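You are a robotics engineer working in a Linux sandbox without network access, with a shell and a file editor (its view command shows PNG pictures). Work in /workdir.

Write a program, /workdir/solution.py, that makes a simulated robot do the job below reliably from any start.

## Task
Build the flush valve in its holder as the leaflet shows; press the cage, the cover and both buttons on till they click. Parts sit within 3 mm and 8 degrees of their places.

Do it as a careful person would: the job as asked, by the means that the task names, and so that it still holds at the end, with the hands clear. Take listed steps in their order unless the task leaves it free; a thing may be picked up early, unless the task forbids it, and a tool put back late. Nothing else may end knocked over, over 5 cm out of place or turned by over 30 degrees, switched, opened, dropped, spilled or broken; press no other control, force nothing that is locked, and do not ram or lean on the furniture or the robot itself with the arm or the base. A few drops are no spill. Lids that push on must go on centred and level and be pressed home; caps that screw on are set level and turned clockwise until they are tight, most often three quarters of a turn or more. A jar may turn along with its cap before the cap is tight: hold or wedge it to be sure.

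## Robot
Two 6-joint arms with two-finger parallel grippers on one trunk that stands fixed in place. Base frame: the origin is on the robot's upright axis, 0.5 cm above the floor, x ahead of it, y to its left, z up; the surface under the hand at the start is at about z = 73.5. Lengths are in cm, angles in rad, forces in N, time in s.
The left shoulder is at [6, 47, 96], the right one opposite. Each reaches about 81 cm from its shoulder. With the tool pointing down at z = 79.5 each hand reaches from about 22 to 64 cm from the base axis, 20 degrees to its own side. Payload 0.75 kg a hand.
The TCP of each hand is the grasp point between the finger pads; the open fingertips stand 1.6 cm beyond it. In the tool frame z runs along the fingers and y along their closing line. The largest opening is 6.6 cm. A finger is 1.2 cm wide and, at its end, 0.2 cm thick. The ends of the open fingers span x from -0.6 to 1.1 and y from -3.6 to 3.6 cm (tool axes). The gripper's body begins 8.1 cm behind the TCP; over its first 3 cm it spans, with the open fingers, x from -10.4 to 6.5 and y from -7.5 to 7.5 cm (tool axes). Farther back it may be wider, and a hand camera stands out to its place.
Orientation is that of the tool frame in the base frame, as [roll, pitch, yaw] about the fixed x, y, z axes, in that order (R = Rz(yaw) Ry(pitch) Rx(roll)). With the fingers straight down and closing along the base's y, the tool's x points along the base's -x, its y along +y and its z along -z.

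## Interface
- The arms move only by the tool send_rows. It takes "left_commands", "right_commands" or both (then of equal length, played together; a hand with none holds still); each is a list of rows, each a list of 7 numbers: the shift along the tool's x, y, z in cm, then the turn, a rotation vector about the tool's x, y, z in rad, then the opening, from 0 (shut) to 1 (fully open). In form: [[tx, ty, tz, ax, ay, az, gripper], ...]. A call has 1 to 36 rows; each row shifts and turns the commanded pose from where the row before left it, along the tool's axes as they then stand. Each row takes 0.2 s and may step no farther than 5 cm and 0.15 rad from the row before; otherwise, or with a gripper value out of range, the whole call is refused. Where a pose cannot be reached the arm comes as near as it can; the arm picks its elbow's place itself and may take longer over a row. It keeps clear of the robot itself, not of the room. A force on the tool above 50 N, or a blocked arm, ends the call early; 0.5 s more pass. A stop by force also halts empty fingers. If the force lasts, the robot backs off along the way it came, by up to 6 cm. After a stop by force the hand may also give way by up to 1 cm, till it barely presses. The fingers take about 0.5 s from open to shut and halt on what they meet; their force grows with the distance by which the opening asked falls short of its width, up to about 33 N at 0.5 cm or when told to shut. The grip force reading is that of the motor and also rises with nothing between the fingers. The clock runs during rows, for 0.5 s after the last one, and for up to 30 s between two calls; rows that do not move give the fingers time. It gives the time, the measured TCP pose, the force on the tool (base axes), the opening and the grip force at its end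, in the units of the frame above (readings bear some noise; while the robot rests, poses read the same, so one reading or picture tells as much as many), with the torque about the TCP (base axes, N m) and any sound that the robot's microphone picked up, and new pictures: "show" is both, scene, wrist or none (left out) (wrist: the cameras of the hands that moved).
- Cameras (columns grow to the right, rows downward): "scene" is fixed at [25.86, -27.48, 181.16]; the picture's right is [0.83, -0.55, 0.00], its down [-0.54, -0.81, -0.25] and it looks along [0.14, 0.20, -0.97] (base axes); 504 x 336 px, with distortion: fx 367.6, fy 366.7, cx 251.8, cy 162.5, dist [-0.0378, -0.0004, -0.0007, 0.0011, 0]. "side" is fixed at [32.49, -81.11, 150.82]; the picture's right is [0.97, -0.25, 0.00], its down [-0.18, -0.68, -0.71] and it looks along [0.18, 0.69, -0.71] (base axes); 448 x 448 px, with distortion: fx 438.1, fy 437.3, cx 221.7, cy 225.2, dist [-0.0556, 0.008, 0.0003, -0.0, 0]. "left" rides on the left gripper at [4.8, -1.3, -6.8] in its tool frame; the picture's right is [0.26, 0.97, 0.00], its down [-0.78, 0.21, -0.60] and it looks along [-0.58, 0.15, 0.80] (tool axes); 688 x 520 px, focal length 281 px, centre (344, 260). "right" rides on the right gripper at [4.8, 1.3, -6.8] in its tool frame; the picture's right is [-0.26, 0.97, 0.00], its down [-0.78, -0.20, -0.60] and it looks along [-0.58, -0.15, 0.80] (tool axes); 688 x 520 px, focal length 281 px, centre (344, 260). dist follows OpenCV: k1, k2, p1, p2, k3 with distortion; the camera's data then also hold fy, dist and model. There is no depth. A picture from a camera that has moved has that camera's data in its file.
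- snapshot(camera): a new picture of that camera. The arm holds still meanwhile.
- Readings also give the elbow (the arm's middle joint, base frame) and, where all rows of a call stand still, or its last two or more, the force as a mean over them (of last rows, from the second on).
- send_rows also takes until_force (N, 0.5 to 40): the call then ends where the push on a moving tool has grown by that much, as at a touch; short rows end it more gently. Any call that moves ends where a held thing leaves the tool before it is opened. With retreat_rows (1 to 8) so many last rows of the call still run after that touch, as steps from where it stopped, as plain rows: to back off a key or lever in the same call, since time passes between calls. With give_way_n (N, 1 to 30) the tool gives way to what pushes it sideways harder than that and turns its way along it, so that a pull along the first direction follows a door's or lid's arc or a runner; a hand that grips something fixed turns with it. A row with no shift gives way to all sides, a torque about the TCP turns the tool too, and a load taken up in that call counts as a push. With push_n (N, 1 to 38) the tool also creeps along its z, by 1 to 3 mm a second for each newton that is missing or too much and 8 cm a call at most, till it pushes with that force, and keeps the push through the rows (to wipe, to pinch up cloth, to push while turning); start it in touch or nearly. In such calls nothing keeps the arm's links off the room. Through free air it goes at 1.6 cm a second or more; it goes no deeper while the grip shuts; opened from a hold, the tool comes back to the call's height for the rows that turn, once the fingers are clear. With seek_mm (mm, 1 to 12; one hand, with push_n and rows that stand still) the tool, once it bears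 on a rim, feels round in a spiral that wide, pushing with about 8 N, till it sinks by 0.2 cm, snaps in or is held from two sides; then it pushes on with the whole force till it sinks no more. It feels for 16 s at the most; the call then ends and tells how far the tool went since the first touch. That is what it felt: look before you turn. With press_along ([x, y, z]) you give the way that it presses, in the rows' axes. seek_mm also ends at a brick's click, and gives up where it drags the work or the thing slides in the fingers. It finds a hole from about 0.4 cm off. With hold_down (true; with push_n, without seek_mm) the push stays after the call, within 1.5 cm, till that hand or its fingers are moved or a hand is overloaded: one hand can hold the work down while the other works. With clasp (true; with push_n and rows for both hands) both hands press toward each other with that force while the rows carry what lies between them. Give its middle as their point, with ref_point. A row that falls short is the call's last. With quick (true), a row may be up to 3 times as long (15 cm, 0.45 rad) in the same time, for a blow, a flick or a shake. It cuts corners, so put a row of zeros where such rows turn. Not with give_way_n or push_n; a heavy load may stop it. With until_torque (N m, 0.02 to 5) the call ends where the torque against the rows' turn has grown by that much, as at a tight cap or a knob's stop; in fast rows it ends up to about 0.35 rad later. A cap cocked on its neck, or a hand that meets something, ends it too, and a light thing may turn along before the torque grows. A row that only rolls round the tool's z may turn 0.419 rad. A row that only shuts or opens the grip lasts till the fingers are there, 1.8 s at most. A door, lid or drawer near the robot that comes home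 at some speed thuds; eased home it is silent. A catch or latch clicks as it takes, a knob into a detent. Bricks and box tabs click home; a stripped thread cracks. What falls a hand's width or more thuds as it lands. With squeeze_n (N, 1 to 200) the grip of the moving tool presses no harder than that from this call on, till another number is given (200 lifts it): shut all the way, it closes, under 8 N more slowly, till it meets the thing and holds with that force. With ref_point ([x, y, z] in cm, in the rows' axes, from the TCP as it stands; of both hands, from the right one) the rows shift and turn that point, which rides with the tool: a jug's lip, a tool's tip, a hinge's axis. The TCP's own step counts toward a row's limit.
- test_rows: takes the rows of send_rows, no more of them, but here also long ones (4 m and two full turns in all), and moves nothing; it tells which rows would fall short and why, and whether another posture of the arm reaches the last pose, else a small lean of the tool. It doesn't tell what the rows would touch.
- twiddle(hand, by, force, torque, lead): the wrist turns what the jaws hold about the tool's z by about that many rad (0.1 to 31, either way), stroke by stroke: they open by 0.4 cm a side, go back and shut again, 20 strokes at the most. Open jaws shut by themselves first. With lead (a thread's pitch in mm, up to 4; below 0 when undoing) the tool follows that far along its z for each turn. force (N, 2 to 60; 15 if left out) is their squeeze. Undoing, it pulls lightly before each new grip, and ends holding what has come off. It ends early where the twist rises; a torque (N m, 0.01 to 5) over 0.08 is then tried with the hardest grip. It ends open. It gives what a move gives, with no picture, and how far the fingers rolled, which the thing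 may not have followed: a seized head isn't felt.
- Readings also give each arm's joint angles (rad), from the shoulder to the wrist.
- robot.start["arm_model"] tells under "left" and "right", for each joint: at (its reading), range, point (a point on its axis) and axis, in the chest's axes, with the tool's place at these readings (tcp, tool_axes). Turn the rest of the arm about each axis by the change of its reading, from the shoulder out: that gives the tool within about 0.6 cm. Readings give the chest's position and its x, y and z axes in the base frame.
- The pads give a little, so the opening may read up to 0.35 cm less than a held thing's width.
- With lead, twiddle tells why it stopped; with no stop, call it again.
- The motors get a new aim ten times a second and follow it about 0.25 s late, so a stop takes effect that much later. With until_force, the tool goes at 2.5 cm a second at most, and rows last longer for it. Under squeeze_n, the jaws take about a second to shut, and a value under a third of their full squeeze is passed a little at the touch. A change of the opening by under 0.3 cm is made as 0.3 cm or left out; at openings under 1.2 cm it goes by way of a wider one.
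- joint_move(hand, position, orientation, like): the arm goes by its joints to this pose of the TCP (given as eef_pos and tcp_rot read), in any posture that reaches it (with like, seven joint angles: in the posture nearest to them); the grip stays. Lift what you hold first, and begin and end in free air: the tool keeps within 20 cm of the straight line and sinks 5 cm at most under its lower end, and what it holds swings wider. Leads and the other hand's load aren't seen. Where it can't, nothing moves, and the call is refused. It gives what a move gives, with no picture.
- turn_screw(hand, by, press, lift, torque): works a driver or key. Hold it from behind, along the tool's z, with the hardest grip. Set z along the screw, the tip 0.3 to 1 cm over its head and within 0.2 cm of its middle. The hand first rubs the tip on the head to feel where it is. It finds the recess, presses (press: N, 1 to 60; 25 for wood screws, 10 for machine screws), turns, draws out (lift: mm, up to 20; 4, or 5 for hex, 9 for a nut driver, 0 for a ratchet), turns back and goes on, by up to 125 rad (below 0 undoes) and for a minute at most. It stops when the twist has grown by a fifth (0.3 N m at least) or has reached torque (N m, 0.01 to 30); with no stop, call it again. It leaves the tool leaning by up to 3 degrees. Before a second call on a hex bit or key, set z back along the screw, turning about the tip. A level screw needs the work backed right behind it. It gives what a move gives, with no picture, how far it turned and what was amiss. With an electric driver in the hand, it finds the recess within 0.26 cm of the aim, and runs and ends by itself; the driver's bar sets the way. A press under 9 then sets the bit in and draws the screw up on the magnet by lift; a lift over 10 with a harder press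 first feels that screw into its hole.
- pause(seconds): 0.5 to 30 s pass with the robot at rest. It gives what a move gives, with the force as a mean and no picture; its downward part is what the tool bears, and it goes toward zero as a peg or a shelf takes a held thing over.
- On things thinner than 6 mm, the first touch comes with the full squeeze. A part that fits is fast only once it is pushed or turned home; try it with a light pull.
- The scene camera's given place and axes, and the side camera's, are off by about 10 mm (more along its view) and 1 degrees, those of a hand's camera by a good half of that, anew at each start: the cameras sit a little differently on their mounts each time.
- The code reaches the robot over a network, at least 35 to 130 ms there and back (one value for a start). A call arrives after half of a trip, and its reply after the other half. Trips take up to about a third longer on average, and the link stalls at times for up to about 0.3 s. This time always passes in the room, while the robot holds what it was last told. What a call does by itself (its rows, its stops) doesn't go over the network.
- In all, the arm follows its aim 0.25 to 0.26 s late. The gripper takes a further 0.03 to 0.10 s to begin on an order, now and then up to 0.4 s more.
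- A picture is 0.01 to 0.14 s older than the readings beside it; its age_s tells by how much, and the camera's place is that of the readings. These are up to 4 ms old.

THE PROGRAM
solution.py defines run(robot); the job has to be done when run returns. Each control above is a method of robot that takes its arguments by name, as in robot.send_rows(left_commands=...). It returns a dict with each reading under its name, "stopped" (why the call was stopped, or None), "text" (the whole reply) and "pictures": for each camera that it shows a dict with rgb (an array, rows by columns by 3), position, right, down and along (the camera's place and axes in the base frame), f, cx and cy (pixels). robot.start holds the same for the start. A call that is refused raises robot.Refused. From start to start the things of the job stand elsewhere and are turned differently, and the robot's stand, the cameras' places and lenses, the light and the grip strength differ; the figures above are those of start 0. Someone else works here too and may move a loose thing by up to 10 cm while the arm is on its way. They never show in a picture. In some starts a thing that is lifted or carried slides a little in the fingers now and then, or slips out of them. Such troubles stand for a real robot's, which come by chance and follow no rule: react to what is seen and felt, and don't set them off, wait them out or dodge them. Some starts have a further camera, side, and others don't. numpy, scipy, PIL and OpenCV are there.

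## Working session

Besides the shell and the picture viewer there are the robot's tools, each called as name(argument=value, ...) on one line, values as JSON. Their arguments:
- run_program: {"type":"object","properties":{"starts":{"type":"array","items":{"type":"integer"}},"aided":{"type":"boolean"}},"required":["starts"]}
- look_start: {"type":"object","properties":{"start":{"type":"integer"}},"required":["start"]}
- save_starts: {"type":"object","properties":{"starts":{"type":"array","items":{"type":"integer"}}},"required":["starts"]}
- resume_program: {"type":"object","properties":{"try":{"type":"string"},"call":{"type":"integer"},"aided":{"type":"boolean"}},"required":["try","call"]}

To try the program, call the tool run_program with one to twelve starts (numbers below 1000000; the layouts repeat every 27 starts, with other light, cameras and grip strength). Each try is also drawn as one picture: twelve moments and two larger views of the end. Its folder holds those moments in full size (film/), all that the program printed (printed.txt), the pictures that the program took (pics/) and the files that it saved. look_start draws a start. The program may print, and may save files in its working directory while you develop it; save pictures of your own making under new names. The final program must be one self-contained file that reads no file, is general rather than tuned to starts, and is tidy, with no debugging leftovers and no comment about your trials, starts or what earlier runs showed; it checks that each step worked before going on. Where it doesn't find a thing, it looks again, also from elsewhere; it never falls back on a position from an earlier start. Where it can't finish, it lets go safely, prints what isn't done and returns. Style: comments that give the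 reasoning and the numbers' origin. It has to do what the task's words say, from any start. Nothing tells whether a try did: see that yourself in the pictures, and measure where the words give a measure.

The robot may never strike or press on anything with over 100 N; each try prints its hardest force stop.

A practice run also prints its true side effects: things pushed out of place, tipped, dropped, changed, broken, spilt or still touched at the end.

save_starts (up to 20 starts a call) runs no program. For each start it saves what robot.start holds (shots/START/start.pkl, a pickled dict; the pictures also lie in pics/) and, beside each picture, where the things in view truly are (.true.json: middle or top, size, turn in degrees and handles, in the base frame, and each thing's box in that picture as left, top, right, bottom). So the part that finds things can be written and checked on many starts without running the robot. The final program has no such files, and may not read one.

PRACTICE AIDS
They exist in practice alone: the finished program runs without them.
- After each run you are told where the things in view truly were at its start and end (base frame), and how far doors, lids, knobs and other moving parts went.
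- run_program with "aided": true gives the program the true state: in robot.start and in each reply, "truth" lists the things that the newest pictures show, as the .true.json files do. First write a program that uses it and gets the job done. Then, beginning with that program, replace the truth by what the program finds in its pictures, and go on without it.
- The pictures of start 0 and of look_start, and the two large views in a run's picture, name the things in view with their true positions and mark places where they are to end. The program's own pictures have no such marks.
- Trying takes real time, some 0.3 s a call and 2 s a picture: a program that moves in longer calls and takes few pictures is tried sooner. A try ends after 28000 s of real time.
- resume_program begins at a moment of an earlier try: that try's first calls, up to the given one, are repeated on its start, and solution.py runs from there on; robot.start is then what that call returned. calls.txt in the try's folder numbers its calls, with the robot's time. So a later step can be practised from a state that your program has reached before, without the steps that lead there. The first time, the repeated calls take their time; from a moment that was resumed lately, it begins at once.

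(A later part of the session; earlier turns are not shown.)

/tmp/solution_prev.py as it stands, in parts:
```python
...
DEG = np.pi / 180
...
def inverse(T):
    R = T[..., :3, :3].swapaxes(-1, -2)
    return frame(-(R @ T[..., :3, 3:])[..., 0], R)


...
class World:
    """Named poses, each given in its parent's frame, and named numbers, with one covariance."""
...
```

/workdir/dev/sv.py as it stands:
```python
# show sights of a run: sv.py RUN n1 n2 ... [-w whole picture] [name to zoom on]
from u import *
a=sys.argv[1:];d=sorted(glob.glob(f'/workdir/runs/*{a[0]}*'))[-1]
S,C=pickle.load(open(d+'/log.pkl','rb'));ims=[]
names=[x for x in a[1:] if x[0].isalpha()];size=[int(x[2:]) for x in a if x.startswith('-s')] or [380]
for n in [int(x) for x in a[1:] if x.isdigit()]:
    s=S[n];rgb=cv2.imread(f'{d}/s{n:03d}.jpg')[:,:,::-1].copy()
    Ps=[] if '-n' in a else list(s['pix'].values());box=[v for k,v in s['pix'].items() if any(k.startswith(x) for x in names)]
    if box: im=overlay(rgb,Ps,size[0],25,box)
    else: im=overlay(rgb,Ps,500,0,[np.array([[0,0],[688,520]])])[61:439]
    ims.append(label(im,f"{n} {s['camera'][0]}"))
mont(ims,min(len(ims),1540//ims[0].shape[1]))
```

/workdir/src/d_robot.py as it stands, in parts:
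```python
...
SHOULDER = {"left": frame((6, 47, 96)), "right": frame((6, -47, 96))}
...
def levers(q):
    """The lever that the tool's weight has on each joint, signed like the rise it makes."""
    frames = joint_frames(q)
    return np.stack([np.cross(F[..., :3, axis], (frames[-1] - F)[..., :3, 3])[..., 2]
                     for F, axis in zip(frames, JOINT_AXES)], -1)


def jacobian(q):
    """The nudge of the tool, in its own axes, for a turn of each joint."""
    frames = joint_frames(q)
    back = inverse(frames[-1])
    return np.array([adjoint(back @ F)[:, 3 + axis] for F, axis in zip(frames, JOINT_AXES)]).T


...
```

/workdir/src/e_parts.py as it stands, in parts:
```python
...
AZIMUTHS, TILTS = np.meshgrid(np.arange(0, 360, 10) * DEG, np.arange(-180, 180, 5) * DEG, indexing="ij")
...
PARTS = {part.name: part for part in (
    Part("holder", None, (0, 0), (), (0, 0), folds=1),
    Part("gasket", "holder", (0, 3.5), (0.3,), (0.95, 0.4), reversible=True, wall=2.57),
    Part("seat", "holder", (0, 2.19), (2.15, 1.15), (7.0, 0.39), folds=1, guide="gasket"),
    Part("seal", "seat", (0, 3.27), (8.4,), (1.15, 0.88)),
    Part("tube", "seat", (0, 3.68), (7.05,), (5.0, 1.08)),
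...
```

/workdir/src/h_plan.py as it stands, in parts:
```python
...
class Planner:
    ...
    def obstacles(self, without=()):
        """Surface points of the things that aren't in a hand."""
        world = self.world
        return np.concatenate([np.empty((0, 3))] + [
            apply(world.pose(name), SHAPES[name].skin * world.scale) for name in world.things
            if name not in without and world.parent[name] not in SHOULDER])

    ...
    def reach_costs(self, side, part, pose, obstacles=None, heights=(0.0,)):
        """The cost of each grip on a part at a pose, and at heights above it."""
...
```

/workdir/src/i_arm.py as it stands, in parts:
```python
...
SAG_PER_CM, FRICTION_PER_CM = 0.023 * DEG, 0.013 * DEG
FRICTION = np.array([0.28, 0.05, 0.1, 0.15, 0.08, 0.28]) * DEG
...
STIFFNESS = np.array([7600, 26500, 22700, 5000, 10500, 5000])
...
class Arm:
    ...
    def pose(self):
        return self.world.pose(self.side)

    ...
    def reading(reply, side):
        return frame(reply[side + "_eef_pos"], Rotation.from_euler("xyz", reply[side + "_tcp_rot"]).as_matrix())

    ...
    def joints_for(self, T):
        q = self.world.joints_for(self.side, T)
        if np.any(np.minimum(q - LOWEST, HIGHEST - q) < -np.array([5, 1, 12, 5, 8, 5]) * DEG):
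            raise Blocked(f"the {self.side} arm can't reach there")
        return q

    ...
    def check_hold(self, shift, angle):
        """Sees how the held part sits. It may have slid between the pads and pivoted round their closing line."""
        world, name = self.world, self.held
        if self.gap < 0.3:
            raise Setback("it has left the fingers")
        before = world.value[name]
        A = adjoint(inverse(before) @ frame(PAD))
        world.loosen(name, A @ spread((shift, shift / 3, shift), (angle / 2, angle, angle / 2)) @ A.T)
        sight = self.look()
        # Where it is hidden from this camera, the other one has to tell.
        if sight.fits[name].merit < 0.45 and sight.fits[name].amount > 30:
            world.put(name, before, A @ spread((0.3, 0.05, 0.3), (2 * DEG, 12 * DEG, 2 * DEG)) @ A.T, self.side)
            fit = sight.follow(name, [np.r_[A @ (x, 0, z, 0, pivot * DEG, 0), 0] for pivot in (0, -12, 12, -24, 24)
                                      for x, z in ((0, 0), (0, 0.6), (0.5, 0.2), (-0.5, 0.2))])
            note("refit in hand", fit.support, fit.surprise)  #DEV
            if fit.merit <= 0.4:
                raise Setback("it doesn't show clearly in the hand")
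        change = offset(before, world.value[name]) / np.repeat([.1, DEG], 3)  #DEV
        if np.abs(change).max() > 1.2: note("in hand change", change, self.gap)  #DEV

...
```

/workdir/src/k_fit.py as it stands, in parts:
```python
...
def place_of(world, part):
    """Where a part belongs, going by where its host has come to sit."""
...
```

run_program(starts=[28,3,31,34,35,9,38,39,40], aided=true)

```text
start 28: the program ran to its end; ended at 702 s after 555 calls; force stops 0; side effects: none; picture: runs/016_start28/film.png
truly, at the start (base frame, cm): tank gasket middle [31.3, 3.4, 74.2], turned 46.0 degrees; valve seat middle [43.9, 18.5, 79.5], turned -127.0 degrees; valve seal middle [35.4, 40.4, 74.3], turned -32.0 degrees; lift tube middle [54.9, 20.1, 77.3], turned -83.0 degrees; green float middle [32.7, -7.8, 74.7], turned 17.0 degrees; blue float middle [47.7, 31.8, 75.1], turned -3.0 degrees; overflow pipe middle [44.4, -26.9, 79.7], turned -77.0 degrees; overflow funnel middle [48.5, -19.3, 75.1], turned 148.0 degrees; valve cage middle [56.7, -0.9, 76.3], turned 3.0 degrees; top cover middle [62.3, -13.5, 74.9], turned -71.0 degrees; big button middle [52.6, -40.2, 74.4], turned -23.0 degrees; small button middle [56.3, -28.0, 74.4], turned -168.0 degrees
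truly, at the end (base frame, cm): tank gasket middle [47.8, -0.2, 77.5], turned 1.0 degrees; valve seat middle [47.9, -2.2, 81.6], turned -89.0 degrees; lift tube middle [47.9, -0.2, 83.1], turned 138.0 degrees; green float middle [47.8, -0.2, 81.6], turned 24.0 degrees; blue float middle [47.8, -0.2, 84.0], turned -132.0 degrees; overflow pipe middle [47.9, -5.3, 84.5], turned -57.0 degrees; overflow funnel middle [47.9, -5.2, 90.6], turned 74.0 degrees; valve cage middle [47.8, -0.2, 83.0], turned 136.0 degrees; top cover middle [47.9, -2.3, 87.9], turned -89.0 degrees; big button middle [47.8, 0.7, 89.0], turned 90.0 degrees; small button middle [47.9, -1.5, 89.0], turned -91.0 degrees
The valve is built.
555 sim 702.20 real 1344.95 pictures 208

start 3: the program ran to its end; ended at 490 s after 376 calls; force stops 1, the hardest at 50 N; side effects: none; picture: runs/016_start3/film.png
truly, at the start (base frame, cm): tank gasket middle [58.5, 19.2, 74.5], turned -105.0 degrees; valve seat middle [35.0, 3.9, 79.7], turned 108.0 degrees; valve seal middle [55.6, -9.9, 74.6], turned -169.0 degrees; lift tube middle [50.6, 32.3, 77.6], turned 90.0 degrees; green float middle [56.8, 45.1, 75.0], turned -175.0 degrees; blue float middle [47.8, 46.5, 75.4], turned 110.0 degrees; overflow pipe middle [45.7, -10.8, 79.9], turned -65.0 degrees; overflow funnel middle [34.5, -22.3, 75.4], turned -174.0 degrees; valve cage middle [62.7, 3.3, 76.5], turned -167.0 degrees; top cover middle [60.7, -34.8, 75.1], turned 111.0 degrees; big button middle [40.6, -7.5, 74.7], turned -137.0 degrees; small button middle [64.3, -5.0, 74.7], turned -6.0 degrees
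truly, at the end (base frame, cm): tank gasket middle [53.6, 7.4, 77.8], turned -163.0 degrees; valve seat middle [53.5, 5.5, 81.8], turned -95.0 degrees; valve seal middle [53.7, 7.4, 87.0], turned -23.0 degrees; lift tube middle [50.6, 32.3, 77.6], turned 90.0 degrees; green float middle [56.8, 45.1, 75.0], turned -175.0 degrees; blue float middle [47.8, 46.5, 75.4], turned 110.0 degrees; overflow pipe middle [45.7, -10.8, 79.9], turned -65.0 degrees; overflow funnel middle [34.5, -22.3, 75.4], turned -174.0 degrees; valve cage middle [62.7, 3.3, 76.5], turned -167.0 degrees; top cover middle [60.7, -34.8, 75.1], turned 111.0 degrees; big button middle [40.6, -7.5, 74.7], turned -137.0 degrees; small button middle [64.3, -5.0, 74.7], turned -6.0 degrees
seal: the right arm fell short (stopped in row 1 (right hand): the force on the tool passed its limit at 50 N (the readings are from after the stop); the commanded pose is now the measured one)
seal: it doesn't show clearly in the hand
seal: it doesn't show clearly in the hand
seal: it doesn't show clearly in the hand
seal: it doesn't go in
seal: the left arm fell short (stopped in row 7 (left hand): the held thing left the tool; the commanded pose is now the measured one)
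seal: the left arm fell short (stopped in row 6 (left hand): the held thing left the tool; the commanded pose is now the measured one)
seal: the fingers missed it
seal: it is nowhere to be seen
Not fitted: seal, tube, green float, blue float, cage, pipe, cover, funnel, big button, small button
376 sim 490.50 real 654.20 pictures 151

start 31: the program ran to its end; ended at 610 s after 394 calls; force stops 1, the hardest at 50 N; side effects: none; picture: runs/016_start31/film.png
truly, at the start (base frame, cm): tank gasket middle [27.1, 19.8, 75.4], turned -39.0 degrees; valve seat middle [39.3, 16.4, 80.8], turned 123.0 degrees; valve seal middle [51.6, 43.1, 75.5], turned -26.0 degrees; lift tube middle [63.7, 21.6, 78.6], turned 36.0 degrees; green float middle [56.5, 22.4, 75.9], turned 2.0 degrees; blue float middle [33.6, 1.1, 76.3], turned 25.0 degrees; overflow pipe middle [47.9, -25.2, 81.0], turned -63.0 degrees; overflow funnel middle [54.0, -49.7, 76.3], turned 11.0 degrees; valve cage middle [55.6, -18.0, 77.5], turned -80.0 degrees; top cover middle [35.2, -9.2, 76.1], turned 25.0 degrees; big button middle [45.7, -13.3, 75.6], turned -136.0 degrees; small button middle [35.8, -19.5, 75.6], turned 151.0 degrees
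truly, at the end (base frame, cm): tank gasket middle [47.3, -0.8, 78.8], turned 23.0 degrees; valve seat middle [47.3, -2.8, 82.9], turned -89.0 degrees; valve seal middle [47.3, -0.8, 81.1], turned -129.0 degrees; lift tube middle [47.3, -0.8, 84.6], turned 25.0 degrees; green float middle [47.3, -0.8, 83.1], turned 7.0 degrees; blue float middle [47.3, -0.7, 85.4], turned -46.0 degrees; overflow pipe middle [47.9, -25.2, 81.0], turned -63.0 degrees; overflow funnel middle [54.0, -49.7, 76.3], turned 11.0 degrees; valve cage middle [55.1, -10.9, 77.5], turned -9.0 degrees; top cover middle [35.2, -9.2, 76.1], turned 25.0 degrees; big button middle [45.7, -13.3, 75.6], turned -136.0 degrees; small button middle [35.8, -19.5, 75.6], turned 151.0 degrees; valve leaflet middle [81.1, -12.0, 89.3], turned -87.0 degrees
seal: the right arm fell short (out of reach)
cage: it isn't between the fingers
cage: it isn't between the fingers
cage: the right arm fell short (stopped in row 13 (right hand): the force on the tool passed its limit at 50 N (the readings are from after the stop); the commanded pose is now the measured one)
cage: the right arm's way is blocked
cage: the right arm's way is blocked
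cage: the right arm's way is blocked
cage: the right arm's way is blocked
cage: the right arm's way is blocked
cage: the right arm's way is blocked
   _run(Spy(robot))
    ~~~~^^^^^^^^^^^^
  File "solution.py", line 1972, in run
    left = Job(robot).build()
  File "solution.py", line 1967, in build
    arm.park()
    ~~~~~~~~^^
  File "solution.py", line 1502, in park
    self.move_to(frame(SHOULDER[self.side][:3, 3] * (1, 0.9, 0) + (24, 0, 28), leaning(0, 5 * DEG)), margin=0)
    ~~~~~~~~~~~~^^^^^^^^^^^^^^^^^^^^^^^^^^^^^^^^^^^^^^^^^^^^^^^^^^^^^^^^^^^^^^^^^^^^^^^^^^^^^^^^^^^^^^^^^^^^^^
  File "solution.py", line 1497, in move_to
    raise Blocked(f"the {self.side} arm's way is blocked")
<run_path>.Blocked: the right arm's way is blocked

394 sim 609.60 real 1066.25 pictures 143

start 34: the program ran to its end; ended at 272 s after 180 calls; force stops 0; side effects: none; picture: runs/016_start34/film.png
truly, at the start (base frame, cm): tank gasket middle [27.8, 3.5, 74.2], turned 164.0 degrees; valve seat middle [47.8, 27.7, 79.6], turned 72.0 degrees; valve seal middle [42.5, -13.9, 74.3], turned -110.0 degrees; lift tube middle [37.2, 41.6, 77.4], turned -145.0 degrees; green float middle [66.9, 28.4, 74.7], turned -149.0 degrees; blue float middle [37.3, 9.9, 75.1], turned -1.0 degrees; overflow pipe middle [49.4, -11.8, 79.8], turned -54.0 degrees; overflow funnel middle [54.5, -41.4, 75.1], turned 122.0 degrees; valve cage middle [57.8, -10.2, 76.3], turned 116.0 degrees; top cover middle [31.4, -28.0, 74.9], turned -37.0 degrees; big button middle [38.8, -1.1, 74.4], turned -130.0 degrees; small button middle [48.5, -17.0, 74.4], turned 5.0 degrees
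truly, at the end (base frame, cm): tank gasket middle [48.3, 2.4, 77.6], turned -67.0 degrees; valve seat middle [48.4, 0.4, 81.8], turned -88.0 degrees; valve seal middle [48.3, 2.5, 87.6], turned -46.0 degrees; lift tube middle [37.2, 41.6, 77.4], turned -145.0 degrees; green float middle [66.9, 28.4, 74.7], turned -149.0 degrees; blue float middle [37.3, 9.9, 75.1], turned -1.0 degrees; overflow pipe middle [49.4, -11.8, 79.8], turned -54.0 degrees; overflow funnel middle [54.5, -41.4, 75.1], turned 122.0 degrees; valve cage middle [57.8, -10.2, 76.3], turned 116.0 degrees; top cover middle [31.4, -28.0, 74.9], turned -37.0 degrees; big button middle [38.8, -1.1, 74.4], turned -130.0 degrees; small button middle [48.5, -17.0, 74.4], turned 5.0 degrees
seal: the right arm fell short (stopped in row 9 (right hand): the held thing left the tool; the commanded pose is now the measured one)
seal: it is nowhere to be seen
Not fitted: seal, tube, green float, blue float, cage, pipe, cover, funnel, big button, small button
180 sim 271.50 real 314.05 pictures 94

start 35: the program ran to its end; ended at 242 s after 142 calls; force stops 0; side effects: none; picture: runs/016_start35/film.png
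truly, at the start (base frame, cm): tank gasket middle [30.6, -2.2, 75.1], turned 46.0 degrees; valve seat middle [42.3, 3.5, 80.2], turned -93.0 degrees; valve seal middle [43.5, 29.1, 75.2], turned 126.0 degrees; lift tube middle [50.1, 26.2, 78.1], turned 167.0 degrees; green float middle [56.9, 20.2, 75.6], turned 12.0 degrees; blue float middle [70.4, 34.0, 76.0], turned 29.0 degrees; overflow pipe middle [46.6, -27.9, 80.4], turned -117.0 degrees; overflow funnel middle [63.8, -5.2, 76.0], turned 139.0 degrees; valve cage middle [58.2, -16.0, 77.1], turned 125.0 degrees; top cover middle [63.5, -38.7, 75.7], turned -73.0 degrees; big button middle [43.4, -15.0, 75.3], turned 46.0 degrees; small button middle [39.2, -8.0, 75.3], turned -40.0 degrees
truly, at the end (base frame, cm): tank gasket middle [49.5, 1.2, 78.5], turned 122.0 degrees; valve seat middle [42.3, 3.5, 80.2], turned -93.0 degrees; valve seal middle [43.5, 29.1, 75.2], turned 126.0 degrees; lift tube middle [50.1, 26.2, 78.1], turned 167.0 degrees; green float middle [56.9, 20.2, 75.6], turned 12.0 degrees; blue float middle [70.4, 34.0, 76.0], turned 29.0 degrees; overflow pipe middle [46.6, -27.9, 80.4], turned -117.0 degrees; overflow funnel middle [63.8, -5.2, 76.0], turned 139.0 degrees; valve cage middle [58.2, -16.0, 77.1], turned 125.0 degrees; top cover middle [63.5, -38.7, 75.7], turned -73.0 degrees; big button middle [43.4, -15.0, 75.3], turned 46.0 degrees; small button middle [39.2, -8.0, 75.3], turned -40.0 degrees
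seat: it is nowhere to be seen
Not fitted: seat, seal, tube, green float, blue float, cage, pipe, cover, funnel, big button, small button
142 sim 242.30 real 239.79 pictures 82

start 9: the program ran to its end; ended at 733 s after 535 calls; force stops 0; side effects: none; picture: runs/016_start9/film.png
truly, at the start (base frame, cm): tank gasket middle [33.7, 2.5, 73.5], turned -141.0 degrees; valve seat middle [39.9, 18.3, 78.7], turned 88.0 degrees; valve seal middle [61.4, 11.0, 73.6], turned -33.0 degrees; lift tube middle [54.1, 32.5, 76.6], turned -2.0 degrees; green float middle [64.7, 41.3, 74.0], turned -57.0 degrees; blue float middle [63.2, 25.0, 74.4], turned 10.0 degrees; overflow pipe middle [51.6, -22.9, 78.9], turned -92.0 degrees; overflow funnel middle [27.2, -12.1, 74.4], turned 110.0 degrees; valve cage middle [53.0, -14.3, 75.5], turned 35.0 degrees; top cover middle [45.0, -14.3, 74.1], turned -83.0 degrees; big button middle [43.6, 7.6, 73.7], turned -15.0 degrees; small button middle [62.5, -11.2, 73.7], turned -115.0 degrees; valve leaflet middle [79.5, 0.5, 85.7], turned -92.0 degrees
truly, at the end (base frame, cm): tank gasket middle [52.9, 3.5, 76.8], turned 149.0 degrees; valve seat middle [52.9, 1.6, 80.9], turned -88.0 degrees; valve seal middle [52.9, 3.5, 78.8], turned -31.0 degrees; lift tube middle [52.9, 3.5, 82.4], turned -163.0 degrees; green float middle [52.8, 3.5, 80.9], turned -129.0 degrees; blue float middle [52.9, 3.5, 83.2], turned -43.0 degrees; overflow pipe middle [53.0, -1.5, 83.7], turned -102.0 degrees; overflow funnel middle [53.1, -1.5, 89.8], turned 55.0 degrees; valve cage middle [52.9, 3.6, 82.2], turned -133.0 degrees; top cover middle [52.9, 1.5, 87.2], turned -88.0 degrees; big button middle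 [52.9, 4.5, 88.3], turned -87.0 degrees; small button middle [52.9, 2.3, 88.3], turned 94.0 degrees
The valve is built.
535 sim 732.80 real 1313.25 pictures 208

start 38: the program ran to its end; ended at 729 s after 542 calls; force stops 0; side effects: none; picture: runs/016_start38/film.png
truly, at the start (base frame, cm): tank gasket middle [35.0, 3.4, 73.6], turned 116.0 degrees; valve seat middle [57.1, 27.5, 78.9], turned 19.0 degrees; valve seal middle [66.8, 10.7, 73.7], turned 119.0 degrees; lift tube middle [45.7, 29.1, 76.7], turned 147.0 degrees; green float middle [59.7, 41.5, 74.1], turned 62.0 degrees; blue float middle [43.8, 39.3, 74.5], turned 100.0 degrees; overflow pipe middle [57.7, -12.4, 79.1], turned -102.0 degrees; overflow funnel middle [53.6, -6.2, 74.5], turned 2.0 degrees; valve cage middle [44.4, -10.2, 75.7], turned 74.0 degrees; top cover middle [48.4, -20.4, 74.3], turned -6.0 degrees; big button middle [58.9, -17.5, 73.8], turned 74.0 degrees; small button middle [67.9, -34.8, 73.8], turned 62.0 degrees
truly, at the end (base frame, cm): tank gasket middle [49.0, 10.2, 76.9], turned 116.0 degrees; valve seat middle [49.1, 8.3, 81.0], turned -87.0 degrees; valve seal middle [48.9, 10.2, 79.0], turned 167.0 degrees; lift tube middle [49.0, 10.2, 82.5], turned 146.0 degrees; green float middle [48.9, 10.2, 81.0], turned 27.0 degrees; blue float middle [48.9, 10.2, 83.3], turned -16.0 degrees; overflow pipe middle [49.3, 5.2, 83.8], turned -3.0 degrees; overflow funnel middle [49.3, 5.3, 89.9], turned -8.0 degrees; valve cage middle [49.0, 10.2, 82.4], turned -130.0 degrees; top cover middle [49.1, 8.1, 87.3], turned -86.0 degrees; big button middle [48.9, 11.1, 88.4], turned -86.0 degrees; small button middle [67.9, -34.8, 73.8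], turned 62.0 degrees
small button: no grip reaches it
small button: no grip reaches it
small button: no grip reaches it
small button: no grip reaches it
small button: no grip reaches it
small button: no grip reaches it
small button: no grip reaches it
small button: no grip reaches it
small button: no grip reaches it
Not fitted: small button
542 sim 729.30 real 1348.17 pictures 199

start 39: the program ran to its end; ended at 755 s after 542 calls; force stops 0; side effects: none; picture: runs/016_start39/film.png
truly, at the start (base frame, cm): tank gasket middle [34.8, 34.9, 73.7], turned -27.0 degrees; valve seat middle [44.6, 16.0, 78.8], turned 11.0 degrees; valve seal middle [64.7, 8.8, 73.8], turned -128.0 degrees; lift tube middle [51.5, 39.7, 76.7], turned -165.0 degrees; green float middle [43.6, -0.4, 74.2], turned 5.0 degrees; blue float middle [48.5, 24.6, 74.6], turned 101.0 degrees; overflow pipe middle [62.2, -13.9, 78.9], turned -104.0 degrees; overflow funnel middle [37.7, -15.0, 74.6], turned -109.0 degrees; valve cage middle [34.1, 6.4, 75.7], turned 59.0 degrees; top cover middle [51.2, -20.5, 74.3], turned -46.0 degrees; big button middle [54.3, -31.7, 73.9], turned -11.0 degrees; small button middle [60.2, -31.1, 73.9], turned 73.0 degrees
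truly, at the end (base frame, cm): tank gasket middle [50.9, 8.2, 76.9], turned 45.0 degrees; valve seat middle [51.1, 6.4, 80.8], turned -87.0 degrees; valve seal middle [50.9, 8.2, 78.9], turned 7.0 degrees; lift tube middle [51.0, 8.2, 82.2], turned 109.0 degrees; green float middle [51.0, 8.2, 80.8], turned -34.0 degrees; blue float middle [51.0, 8.3, 83.0], turned 33.0 degrees; overflow pipe middle [51.2, 3.5, 83.5], turned 9.0 degrees; overflow funnel middle [51.2, 3.5, 89.3], turned -62.0 degrees; valve cage middle [51.0, 8.2, 82.1], turned 48.0 degrees; top cover middle [51.1, 6.3, 86.8], turned -87.0 degrees; big button middle [50.9, 9.1, 87.9], turned -85.0 degrees; small button middle [29.3, 0.1, 73.9], turned 29.0 degrees
seal: it doesn't show clearly in the hand
small button: no grip reaches it
small button: no grip reaches it
small button: no grip reaches it
small button: no grip reaches it
small button: no grip reaches it
small button: no grip reaches it
small button: no grip reaches it
small button: no grip reaches it
Not fitted: small button
542 sim 755.10 real 1407.73 pictures 204

start 40: the program ran to its end; ended at 914 s after 651 calls; force stops 0; side effects: none; picture: runs/016_start40/film.png
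truly, at the start (base frame, cm): tank gasket middle [54.4, 18.9, 73.8], turned 29.0 degrees; valve seat middle [39.9, 37.8, 79.0], turned 147.0 degrees; valve seal middle [35.5, 22.0, 73.9], turned -23.0 degrees; lift tube middle [60.3, 6.4, 76.9], turned -16.0 degrees; green float middle [64.6, 32.9, 74.3], turned 117.0 degrees; blue float middle [63.9, 19.7, 74.7], turned -8.0 degrees; overflow pipe middle [41.9, -17.0, 79.2], turned -124.0 degrees; overflow funnel middle [47.8, -28.3, 74.7], turned -160.0 degrees; valve cage middle [55.9, -3.2, 75.8], turned -24.0 degrees; top cover middle [32.0, 6.0, 74.5], turned -63.0 degrees; big button middle [59.6, -17.3, 74.0], turned 98.0 degrees; small button middle [29.3, -4.6, 74.0], turned -154.0 degrees
truly, at the end (base frame, cm): tank gasket middle [48.0, 5.4, 77.1], turned -39.0 degrees; valve seat middle [48.0, 3.5, 81.1], turned -93.0 degrees; valve seal middle [48.1, 5.4, 79.1], turned -118.0 degrees; lift tube middle [48.1, 5.4, 82.5], turned 80.0 degrees; green float middle [48.0, 5.5, 81.1], turned 84.0 degrees; blue float middle [48.0, 5.4, 83.4], turned -147.0 degrees; overflow pipe middle [47.8, 0.5, 83.9], turned -132.0 degrees; overflow funnel middle [47.9, 0.6, 89.9], turned -173.0 degrees; valve cage middle [48.1, 5.4, 82.4], turned -137.0 degrees; top cover middle [48.0, 3.4, 87.3], turned -92.0 degrees; big button middle [48.1, 6.3, 88.4], turned 87.0 degrees; small button middle [29.3, -4.6, 74.0], turned -154.0 degrees
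gasket: it isn't between the fingers
small button: no grip reaches it
small button: no grip reaches it
small button: no grip reaches it
small button: no grip reaches it
small button: no grip reaches it
small button: no grip reaches it
small button: no grip reaches it
small button: no grip reaches it
small button: no grip reaches it
Not fitted: small button
651 sim 913.60 real 1727.91 pictures 246
```

```bash
cd /workdir && dev/tr '016_start3' seal | sed -E 's/refit in hand/rf/g'; dev/tr '016_start3[49]' seal| sed -E 's/refit in hand/rf/g'; dev/tr '016_start31' seal| sed -E 's/refit in hand/rf/g'
```

```text
start3 @104 plan:right 45 s0 0.32 3.12 112:!! {'stopped': 'stopped in row 1 (right hand): the force on  112:SETBACK seal the right arm fell short (stopped in row 1 (rig plan:right 45 s0 1.38 3.04 129:rf 0.36 1.66 129:SETBACK seal it doesn't show clearly in the hand 132:rf 0.41 1.76 132:SETBACK seal it doesn't show clearly in the hand 135:rf 0.41 1.99 135:SETBACK seal it doesn't show clearly in the hand 138:rf 0.42 1.88 plan:left 30 s0 0.00 2.46 L(-6.1,-1.6,114;2°) 110~3 102~3 90 L(-0.9,1.8,90;0°) 87~5 82p4~4 82p4~5 L(-4.8,-2.3,82;1°) L(-4.6,0.,94;1°) 88~4 82p4~4 83p4~6 L(-6.6,-2.6,82;0°) L(-4.4,-3.1,94;1°) 82~4 82~5 82p4~4 L(-4.5,-0.7,82;1°) L(-4.3,-1.7,94;1°) 85~4 80p4~2 81p4~4 L(-5.3,-3.1,81;1°) L(-3.7,1.,93;1°) 85~5 82p4~4 82p4~5 L(-5.7,-1.6,82;1°) L(-4.1,1.,94;1°) 88~5 79p4 80p4~4 81p4~6 L(-5.9,-2.4,81;1°) 247:SETBACK seal it doesn't go in 252:!! {'stopped': 'stopped in row 7 (left hand): the held thing 252:SETBACK seal the left arm fell short (stopped in row 7 (left plan:left 30 s0 0.00 2.57 L(-1.4,-1.3,111;0°) 106 97 91 L(-1.6,0.1,90;1°) 82~2 81p3~3 81p4~3 L(-1.,0.3,81;3°) L(-0.9,-1.9,91;1°) 80~2 80~2 80p4 L(-1.3,0.3,79;0°) L(0.,-0.4,89;0°) 80 80~2 79p4 L(-0.9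,-0.1,79;0°) 79p6~2 79p11 312:!! {'stopped': 'stopped in row 6 (left hand): the held thing 312:SETBACK seal the left arm fell short (stopped in row 6 (left 316:choose seal 2.4 2.5 1.9 1.5 1.3 1.8 1.6 1.1 1. 1.3 1.3 1.6 1 316:placed False True 1. 2.1 -2.6 0.2 -0.4 0. plan:left 35 s0 1.97 2.54 328:SETBACK seal the fingers missed it
start34 @95 plan:right 30 s0 0.00 2.53 105:rf 0.43 1.55 L(4.7,-3.8,117;6°) 109~2 100 90 L(-1.6,-0.4,90;1°) 118:!! {'stopped': 'stopped in row 9 (right hand): the held thin 118:SETBACK seal the right arm fell short (stopped in row 9 (rig 122:choose seal 3.3 3.3 2.7 2.9 3. 1.9 1.8 2.1 2.2 2.5 1.9 2. 2. 122:choose seal 3.4 2.9 2.7 2.3 1.9 2. 2.1 2.2 1.9 1.7 1.8 1.6 1 122:placed False False 0. 0. -0. -0. 0. 0. plan:left 25 s0 1.73 2.41 140:moved True 0. 0. -0. -0. -0. 0.
start39 @105 plan:left 40 s0 1.56 2.61 113:rf 0.40 1.64 113:SETBACK seal it doesn't show clearly in the hand plan:left 25 s0 0.00 2.50 L(-1.6,-0.2,106;1°) 99~2 94~2 88 L(-0.9,0.,87;0°) 78~2 78~3 73p4 L(0.8,-0.,72;3°) 72~2 65p7 57p7 50p7 42p7 36p7 27p8 19p7 11p7 3p7 0p6 L(-1.,0.2,0;0°) 165:placed True True 0.1 0.3 0.3 0.3 0.1 -0.
start31 @97 plan:left 30 s0 0.00 2.46 105:rf 0.46 1.81 108:rf 0.44 0.84 L(1.1,-1.5,114;1°) 103 94 91 113:rf 0.44 0.46 L(0.3,0.1,90;1°) 82 81 80p4 120:rf 0.45 0.59 L(0.3,1.8,80;1°) 124:rf 0.45 0.17 L(1.2,0.8,96;0°) 79 80~2 79p4 L(-0.9,0.9,79;0°) 79~4 78p7~3 77p14~3 75p19~3 75p20~2 L(0.3,2.1,75;2°) 75 75~3 75p8 75p15 73p22~2 70p28 69p28 L(0.8,1.7,70;4°) 71~3 71~4 70p9~3 70p16 70p22 66p29 65p32 62p36 61p36 L(0.7,2.9,63;5°) 64 63p3~2 63p9 63p16 60p23 60p26 51p33~2 47p32 40p34 36p35 32p36 27p36 21p36 18p36 16p36 L(-0.6,-0.3,15;5°) 188:placed True True 0.6 0.2 15.2 2.3 -5. 0.1 plan:right 70 s0 1.64 2.44 L(0.6,0.4,15;8°) 15 14p7 14p14 13p20 L(-1.,0.5,14;5°) 15 15p7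 15p14 13p21 12p27 212:SETBACK seal the right arm fell short (out of reach) 216:placed True False -0.1 -0.6 1.7 2.2 1.2 -0.
```

```bash
cd /workdir && for r in runs/01[56]*; do echo -n "$r "; awk '/== seal/{f=1} /== tube/{f=0} f&&/ gap /{printf "%s/%s/%s ", $3,$5,$6}' $r/log.txt; echo; done; dev/lg 016_start34 95 125 'settle|sink' | cut -c1-100; dev/lg 016_start31 183 192 'settle|sink' | cut -c1-100
```

```text
runs/015_start0 1.37/1.80/32.90 
runs/015_start10 1.78/1.81/22.80 
runs/015_start2 1.60/1.72/32.90 
runs/015_start5 1.57/1.75/21.10 
runs/015_start6 1.29/1.69/20.10 
runs/016_start28 1.64/1.73/24.30 
runs/016_start3 1.62/1.70/33.00 1.29/1.70/33.20 1.26/1.70/33.00 0.62/1.70/33.40 
runs/016_start31 1.33/1.76/33.40 1.71/1.76/32.80 
runs/016_start34 1.34/1.77/27.50 
runs/016_start35 
runs/016_start38 1.65/1.72/33.30 
runs/016_start39 1.52/1.65/33.00 1.62/1.65/33.10 
runs/016_start40 1.64/1.69/23.20 
runs/016_start9 1.55/1.73/24.40 
95 #59 l 9
95 placed [True, True] [0.3 0.2 0.4 -0.3 -0.1 -0.1]
95 == seal
95 plan seal right tilt 30 stops 0 costs 0.00 2.53
98 #60 r 7
101 #61 r 3
103 gap 1.34 expected 1.77 27.50
105 #62 r 5 seal:0.40/3.4
105 refit in hand 0.43 1.55
105 in hand change [3.3 -2.3 0.3 -0.6 1.2 -0. ] 1.34
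106 travel room 1.45
108 #63 r 5 seal:0.55/2.7
108 in hand change [1.6 -0.2 -2. 0.3 -3.2 0.1] 1.32
109 #64 l 11 seal:0.54/1.4
109 error [ 3.2 -3.5 119.1 -1. -1.6 -0. ] [ 4.7 -3.8 117. -0.5 -5.5 -0. ]
113 #65 r 5 seal:0.64/0.8
114 #66 l 11 seal:0.70/0.9
114 error [-1.4 -0.1 89.8 0.3 0.3 -0. ] [-1.6 -0.4 89.6 0.5 0.2 -0. ]
118 !! {'stopped': 'stopped in row 9 (right hand): the held thing left the tool; the commanded pose 
118 SETBACK seal the right arm fell short (stopped in row 9 (right hand): the held thing left the to
121 #67 l 9 seal:0.38/2.7
122 #68 r 5 seal:0.42/3.9
122 choose seal [3.3 3.3 2.7 2.9 3. 1.9 1.8 2.1 2.2 2.5 1.9 2. 2.2 2.1 2.6 2.5 3.6 3.6]
122 choose seal [3.4 2.9 2.7 2.3 1.9 2. 2.1 2.2 1.9 1.7 1.8 1.6 1.8 2.1 2.3 2.5 2.7 2.3]
122 placed [False, False] [0. 0. -0. -0. 0. 0.]
125 #69 l 8 seal:0.28/2.6
183 #79 l 5 seal:0.50/1.8
183 in hand change [0.6 0.5 -0.2 3.2 -3.2 0.2] 1.33
184 #80 r 8 seal:0.39/2.0
184 error [-1.2 -1. 14.7 -0.2 0.2 0. ] [-0.6 -0.3 14.7 3.2 -3.2 0.1]
187 #81 r 10
188 #82 l 8
188 placed [True, True] [0.6 0.2 15.2 2.3 -5. 0.1]
188 plan seal right tilt 70 stops 0 costs 1.64 2.44
191 #83 r 4
```

```bash
cd /workdir && python3 dev/sv.py 016_start34 61 62 65 66 67 68 seal -n -s255 && cp /tmp/a.png /tmp/b1.png && python3 dev/sv.py 016_start31 64 65 79 80 82 83 seal -n -s255 && cp /tmp/a.png /tmp/b2.png && python3 -c "
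import cv2,numpy as np
cv2.imwrite('/tmp/a.png',np.vstack([cv2.imread('/tmp/b1.png'),cv2.imread('/tmp/b2.png')]))"
```

```text
(no output)
```

View /tmp/a.png

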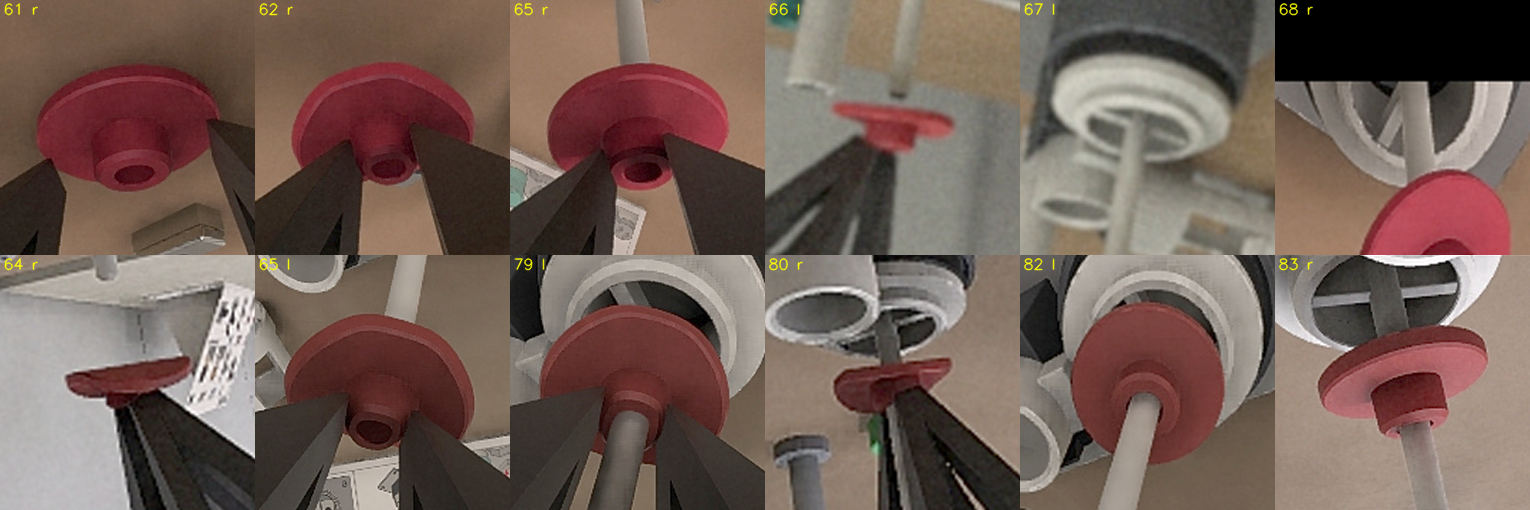

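```bash
cd /workdir && cat > dev/gaps.py <<'E'
import glob,collections,sys
G=collections.defaultdict(list)
for f in sorted(glob.glob(f'/workdir/runs/{sys.argv[1]}/log.txt')):
    for l in open(f):
        w=l.split()
        if len(w)>2 and w[1]=='==': n=w[2]
        if len(w)>2 and w[1]=='gap': G[n].append(round((float(w[2])-float(w[4]))*100))
for n,v in G.items(): print(n,*v)
E
python3 dev/gaps.py '01[56]*'; python3 - <<'E'
import pickle
S,C=pickle.load(open('runs/016_start34/log.pkl','rb'))
print([(n,r['left_gripper_force'],r['right_gripper_force']) for n,k,kw,r in C if 20<n<34 and k!='snapshot'])
E
dev/lg 016_start3 104 114; dev/lg 016_start31 340 394 | grep -v "sink" | cut -c1-130 | tail -42
```

```text
gasket -5 -10 -14 -10 -11 -9 -10 -13 -12 -11 -8 -12 -9 -9 -5
seat -12 -10 -16 -11 -9 -11 -14 -13 -12 -13 -14 -11 -11
seal -43 -3 -12 -18 -40 -9 -8 -41 -44 -108 -43 -5 -43 -7 -13 -3 -5 -18
tube -12 -12 -11 -13 -8 -9 -11 -14 -12 -8 -7
green -15 -21 -14 -16 -16 -15 -16 -25 -11 -13 -23
blue -13 -10 -14 -11 -9 -11 -12 -15 -18 -21 -10
cage -14 -12 -16 -12 -11 -15 -16 -14 -15 -7 -17
pipe -15 -7 -14 -11 -12 -14 -13 -16 -7 -7
cover -11 -9 -10 -13 -10 -10 -11 -11 -11 -13 -7 -9
funnel -17 -24 -22 -14 -15 -23 -19 -25 -21 -20
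big -7 -5 -5 -6 -5 -5 -5 -5 -8 -7 -7 -7 -6 -5
small -7 -5 -5 -6 -5 -5 -6 -5 -7 -5 -5
[(22, 0.1, 0.1), (23, 0.0, 0.1), (24, 19.7, 0.2), (25, 19.3, 0.0), (27, 9.9, 0.1), (28, 9.5, 0.1), (31, 9.7, 0.1), (32, 9.7, 0.0), (33, 9.8, 0.0)]
104 #68 l 6
104 choose seat [0. 0.]
104 placed [False, True] [0.5 0.1 0.2 -0.1 -0. 0.5]
104 == seal
104 plan seal right tilt 45 stops 0 costs 0.32 3.12
107 #69 r 10
109 settle 1 [0.2 1.3 1.6] [-0.2 -0.1 -0.1] drift [0.1 -0.1 -0.2 -0.1 0.1 0.4]
111 #70 r 6
111 settle 0 [0.1 0.2 -1. ] [0. -0.1 -0.1] drift [0.1 -0. -0.3 -0.1 0.1 0.2]
112 !! {'stopped': 'stopped in row 1 (right hand): the force on the tool passed its limit at 50 N (the readings are from after the stop); the commande
112 SETBACK seal the right arm fell short (stopped in row 1 (right hand): the force on the tool passed its limit at 50 N (the readings are from after 
112 plan seal right tilt 45 stops 0 costs 1.38 3.04
114 #71 r 9
357 plan cage right tilt 85 stops 0 costs 0.25 1.71
359 #135 r 1
364 settle 3 [5.9 17.3 35.5] [-5.7 -0.3 1.2] drift [-0.4 -1. -0.6 1. 0.2 -1. ]
366 #136 r 0 cage:0.20/1.2
367 SETBACK cage it isn't between the fingers
369 #137 r 3 cage:0.21/0.6
369 found [('cage', 1.03)] missing set() 1.03
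369 plan cage right tilt 110 stops 1 costs 0.00 3.71
371 #138 r 1
376 settle 3 [1.2 17.3 39.9] [-4. -2.4 3.2] drift [-0.2 -1. -1. 1. -0.5 -1. ]
378 #139 r 0 cage:0.22/0.5
379 SETBACK cage it isn't between the fingers
379 travel room 0.33
381 #140 r 3 cage:0.25/1.3
384 #141 l 9 cage:0.26/1.8
384 found [('cage', 1.13)] missing set() 0.89
384 plan cage right tilt 110 stops 1 costs 0.08 3.78
386 #142 r 2
391 settle 3 [2.9 18.5 33.7] [-4.4 -3.5 2. ] drift [-0.2 -1. -0.7 1. 0.5 -1. ]
392 !! {'stopped': 'stopped in row 13 (right hand): the force on the tool passed its limit at 50 N (the readings are from after th
392 SETBACK cage the right arm fell short (stopped in row 13 (right hand): the force on the tool passed its limit at 50 N (the rea
392 plan cage right tilt 125 stops 1 costs 0.43 3.73
393 travel room 0.14
393 SETBACK cage the right arm's way is blocked
393 plan cage right tilt 125 stops 1 costs 0.43 3.73
393 travel room 0.14
393 SETBACK cage the right arm's way is blocked
393 plan cage right tilt 125 stops 1 costs 0.43 3.73
393 travel room 0.14
393 SETBACK cage the right arm's way is blocked
393 plan cage right tilt 125 stops 1 costs 0.43 3.73
393 travel room 0.14
393 SETBACK cage the right arm's way is blocked
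393 plan cage right tilt 125 stops 1 costs 0.43 3.73
393 travel room 0.14
393 SETBACK cage the right arm's way is blocked
393 plan cage right tilt 125 stops 1 costs 0.43 3.73
393 travel room 0.14
393 SETBACK cage the right arm's way is blocked
394 travel room 0.15
394 Traceback (most recent call last): File "solution.py", line 2018, in run _run(Spy(robot)) ~~~~^^^^^^^^^^^^ File "solution.py",
394 sim 609.60 real 1066.25 pictures 143
```

```bash
cd /workdir && python3 - <<'E'
import pickle,numpy as np
S,C=pickle.load(open('runs/016_start31/log.pkl','rb'))
for n,k,kw,r in C:
    if (354<=n<=368 or n==392) and k!='snapshot': print(n,list(kw)[0][0],len(list(kw.values())[0]),r['right_eef_pos'],r['right_force'],r['right_joint angles'],r['left_eef_pos'])
E
python3 dev/sv.py 016_start31 135 136 137
```

```text
354 r 18 [57.44, -17.13, 81.72] [-5.0, -4.3, 1.1] [0.66, 0.892, 0.0, 1.037, -0.471, 1.056, 0.82] [30.19, 42.72, 102.87]
356 r 9 [47.4, -14.14, 90.6] [3.8, 4.0, -1.6] [0.756, 0.665, 0.0, 1.103, -0.232, 1.377, 0.874] [30.19, 42.72, 102.87]
358 r 8 [61.37, -26.37, 82.97] [-9.7, -2.0, 0.9] [0.267, 0.988, 0.0, 0.763, 0.276, 1.347, 0.253] [30.19, 42.72, 102.87]
360 r 8 [60.93, -25.78, 77.53] [-4.2, -1.3, 1.0] [0.272, 1.065, 0.0, 0.799, 0.304, 1.251, 0.218] [30.19, 42.72, 102.87]
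361 r 5 [61.13, -25.0, 77.86] [-2.2, -0.9, -0.8] [0.284, 1.068, 0.0, 0.782, 0.305, 1.25, 0.213] [30.19, 42.72, 102.87]
362 r 5 [60.97, -25.27, 77.35] [2.7, 0.3, -0.6] [0.281, 1.07, 0.0, 0.794, 0.307, 1.243, 0.211] [30.19, 42.72, 102.87]
363 r 5 [60.75, -24.75, 77.44] [0.2, -0.2, -1.4] [0.29, 1.068, 0.0, 0.798, 0.305, 1.241, 0.209] [30.19, 42.72, 102.87]
364 r 5 [61.07, -24.77, 77.87] [3.4, 1.7, -1.3] [0.286, 1.07, 0.0, 0.778, 0.309, 1.251, 0.209] [30.19, 42.72, 102.87]
365 r 12 [61.35, -25.79, 77.23] [-17.0, -9.9, 28.0] [0.271, 1.079, 0.0, 0.78, 0.302, 1.246, 0.216] [30.19, 42.72, 102.87]
367 r 11 [60.94, -27.44, 80.59] [0.5, -0.3, -2.4] [0.279, 1.031, 0.0, 0.744, 0.188, 1.37, 0.244] [30.18, 42.72, 102.87]
368 r 10 [48.88, -18.08, 90.97] [5.5, 5.0, 0.1] [0.693, 0.641, 0.0, 1.14, -0.264, 1.398, 1.171] [30.18, 42.72, 102.87]
392 r 13 [59.88, -17.78, 77.5] [0.5, -0.1, 4.6] [0.384, 1.005, 0.0, 0.955, 0.433, 0.979, -0.356] [41.21, -6.75, 96.7]
```

View /workdir/runs/016_start31/film.png

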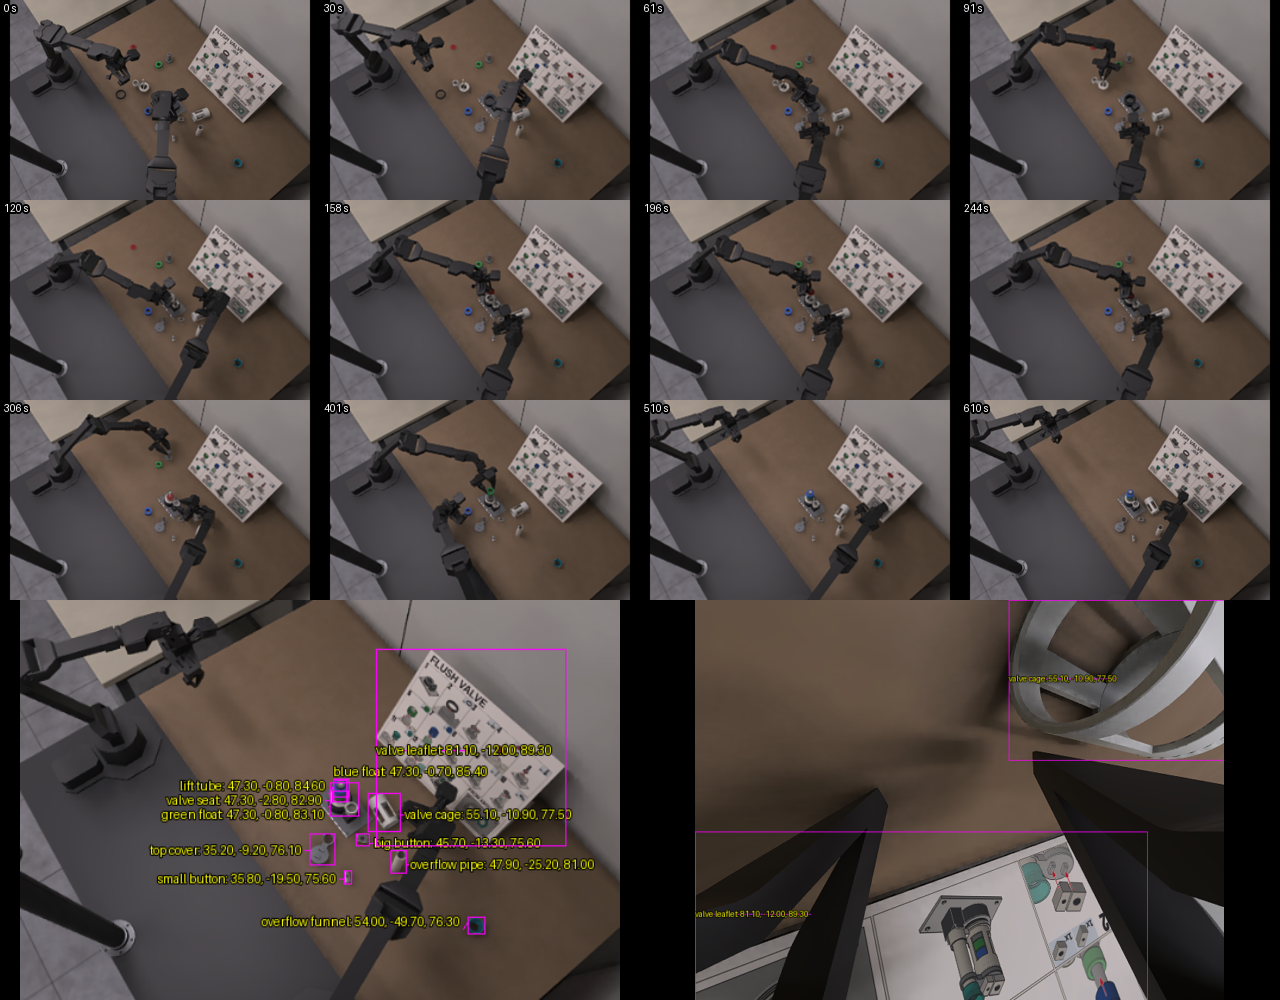

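```bash
cd /workdir && cat >> dev/u.py <<'E'

def load_run(run):
    d=sorted(glob.glob(f'/workdir/runs/*{run}'))[-1]
    return (d,*pickle.load(open(d+'/log.pkl','rb')))
def world_of(s,after=True):
    import copy
    w=World();w.__dict__.update(copy.deepcopy(s['before']))
    if after: w.__dict__.update(copy.deepcopy(s['after']))
    return w
def planner_of(S,n=-1):
    w0=world_of(S[29]);pl=Planner(world_of(S[n]));pl.table=[w0.pose(k)[:2,3] for k in w0.things+list(SHOULDER)]
    return pl
E
cat > /tmp/g.py <<'E'
from u import *
from l_job import *
import h_plan
d,S,C=load_run('016_start31')
print([l for l in C[211][3]['text'].split('\n') if 'reach' in l],C[211][3]['right_joint angles'])
for run in ('016_start28','016_start9','016_start40','015_start0'):
    d,S,C=load_run(run);D=[];F=[]
    for n,k,kw,r in C:
        if k!='send_rows': continue
        side=list(kw)[0][:-9]
        if len(kw[side+'_commands'])<9: continue
        T=Arm.reading(r,side);q=joints_for(inverse(SHOULDER[side])@T)
        w=np.r_[np.array(r[side+'_force'])@T[:3,:3],100*np.array(r[side+'_ft_torque'])@T[:3,:3]]
        D.append(-jacobian(q).T@w/STIFFNESS);F.append(FRICTION+FRICTION_PER_CM*np.abs(levers(q)))
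    D=np.abs(D);print(run,np.percentile(D/F,50,0),np.percentile(D/F,90,0),np.percentile(D-F,95,0)/DEG)
for run in ('016_start38','016_start39','016_start40'):
    d,S,C=load_run(run);pl=planner_of(S);w=pl.world;p=PARTS['small button'];goal=place_of(w,p)
    for side in SHOULDER:
        o=[]
        for wo in ((),('big button',),('funnel',),tuple(PARTS)):
            c=pl.reach_costs(side,p,goal,pl.obstacles((p.name,)+wo),np.linspace(0.8,3.2,3));i=np.unravel_index(c.argmin(),c.shape)
            o.append((round(float(c.min()),1),int(i[0]*10),round(TILTS[i]/DEG)))
        print(run,side,o,'start',pl.reach_costs(side,p,w.pose(p.name),pl.obstacles((p.name,))).min().round(1))
E
dev/py /tmp/g.py; python3 -c "
import pickle;r=pickle.load(open('shots/0/start.pkl','rb'));m=r['arm_model']['left'];print([j['range'] for j in (m['joints'] if 'joints' in m else m)])"
```

```text
['right hand out of reach, approached as far as the arm can: row 4 (row 4: joint 2 at its end (1 is at the shoulder); short by 0.4 cm and 0.0 rad)'] [0.522, 1.164, 0.0, 0.901, 1.356, 1.346, -2.087]
016_start28 [0.89 0.13 0.59 0.59 2.88 0.12] [2.44 0.38 0.89 1.59 5.53 0.2 ] [ 0.55 -0.31 -0.01  0.14  0.78 -0.21]
016_start9 [0.74 0.11 0.5  0.49 2.85 0.15] [2.44 0.34 0.77 1.17 5.25 0.27] [ 0.55 -0.34 -0.03  0.08  0.59 -0.18]
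016_start40 [0.74 0.14 0.6  0.71 3.48 0.16] [2.33 0.39 0.94 1.43 7.1  0.28] [ 0.46 -0.29  0.02  0.13  0.72 -0.18]
015_start0 [0.85 0.15 0.56 0.66 2.89 0.13] [2.37 0.44 0.97 1.34 6.06 0.23] [ 0.66 -0.11  0.04  0.23  0.69 -0.21]
016_start38 left [(1.6, 0, 20), (1.1, 0, 65), (1.6, 0, 20), (0.0, 0, 20)] start inf
016_start38 right [(inf, 0, -180), (inf, 0, -180), (1.6, 180, 75), (0.1, 180, 75)] start inf
016_start39 left [(1.6, 0, 30), (1.1, 0, 65), (1.6, 0, 30), (0.0, 0, 35)] start 0.0
016_start39 right [(inf, 0, -180), (inf, 0, -180), (1.6, 180, 70), (0.1, 180, 75)] start 0.0
016_start40 left [(1.6, 0, 25), (1.1, 0, 70), (1.6, 0, 25), (0.0, 0, 30)] start 0.0
016_start40 right [(inf, 0, -180), (inf, 0, -180), (1.5, 180, 65), (0.0, 180, 50)] start 0.0Traceback (most recent call last):
  File "<string>", line 2, in <module>
    import pickle;r=pickle.load(open('shots/0/start.pkl','rb'));m=r['arm_model']['left'];print([j['range'] for j in (m['joints'] if 'joints' in m else m)])
                                                                                                ~^^^^^^^^^
TypeError: string indices must be integers, not 'str'
```

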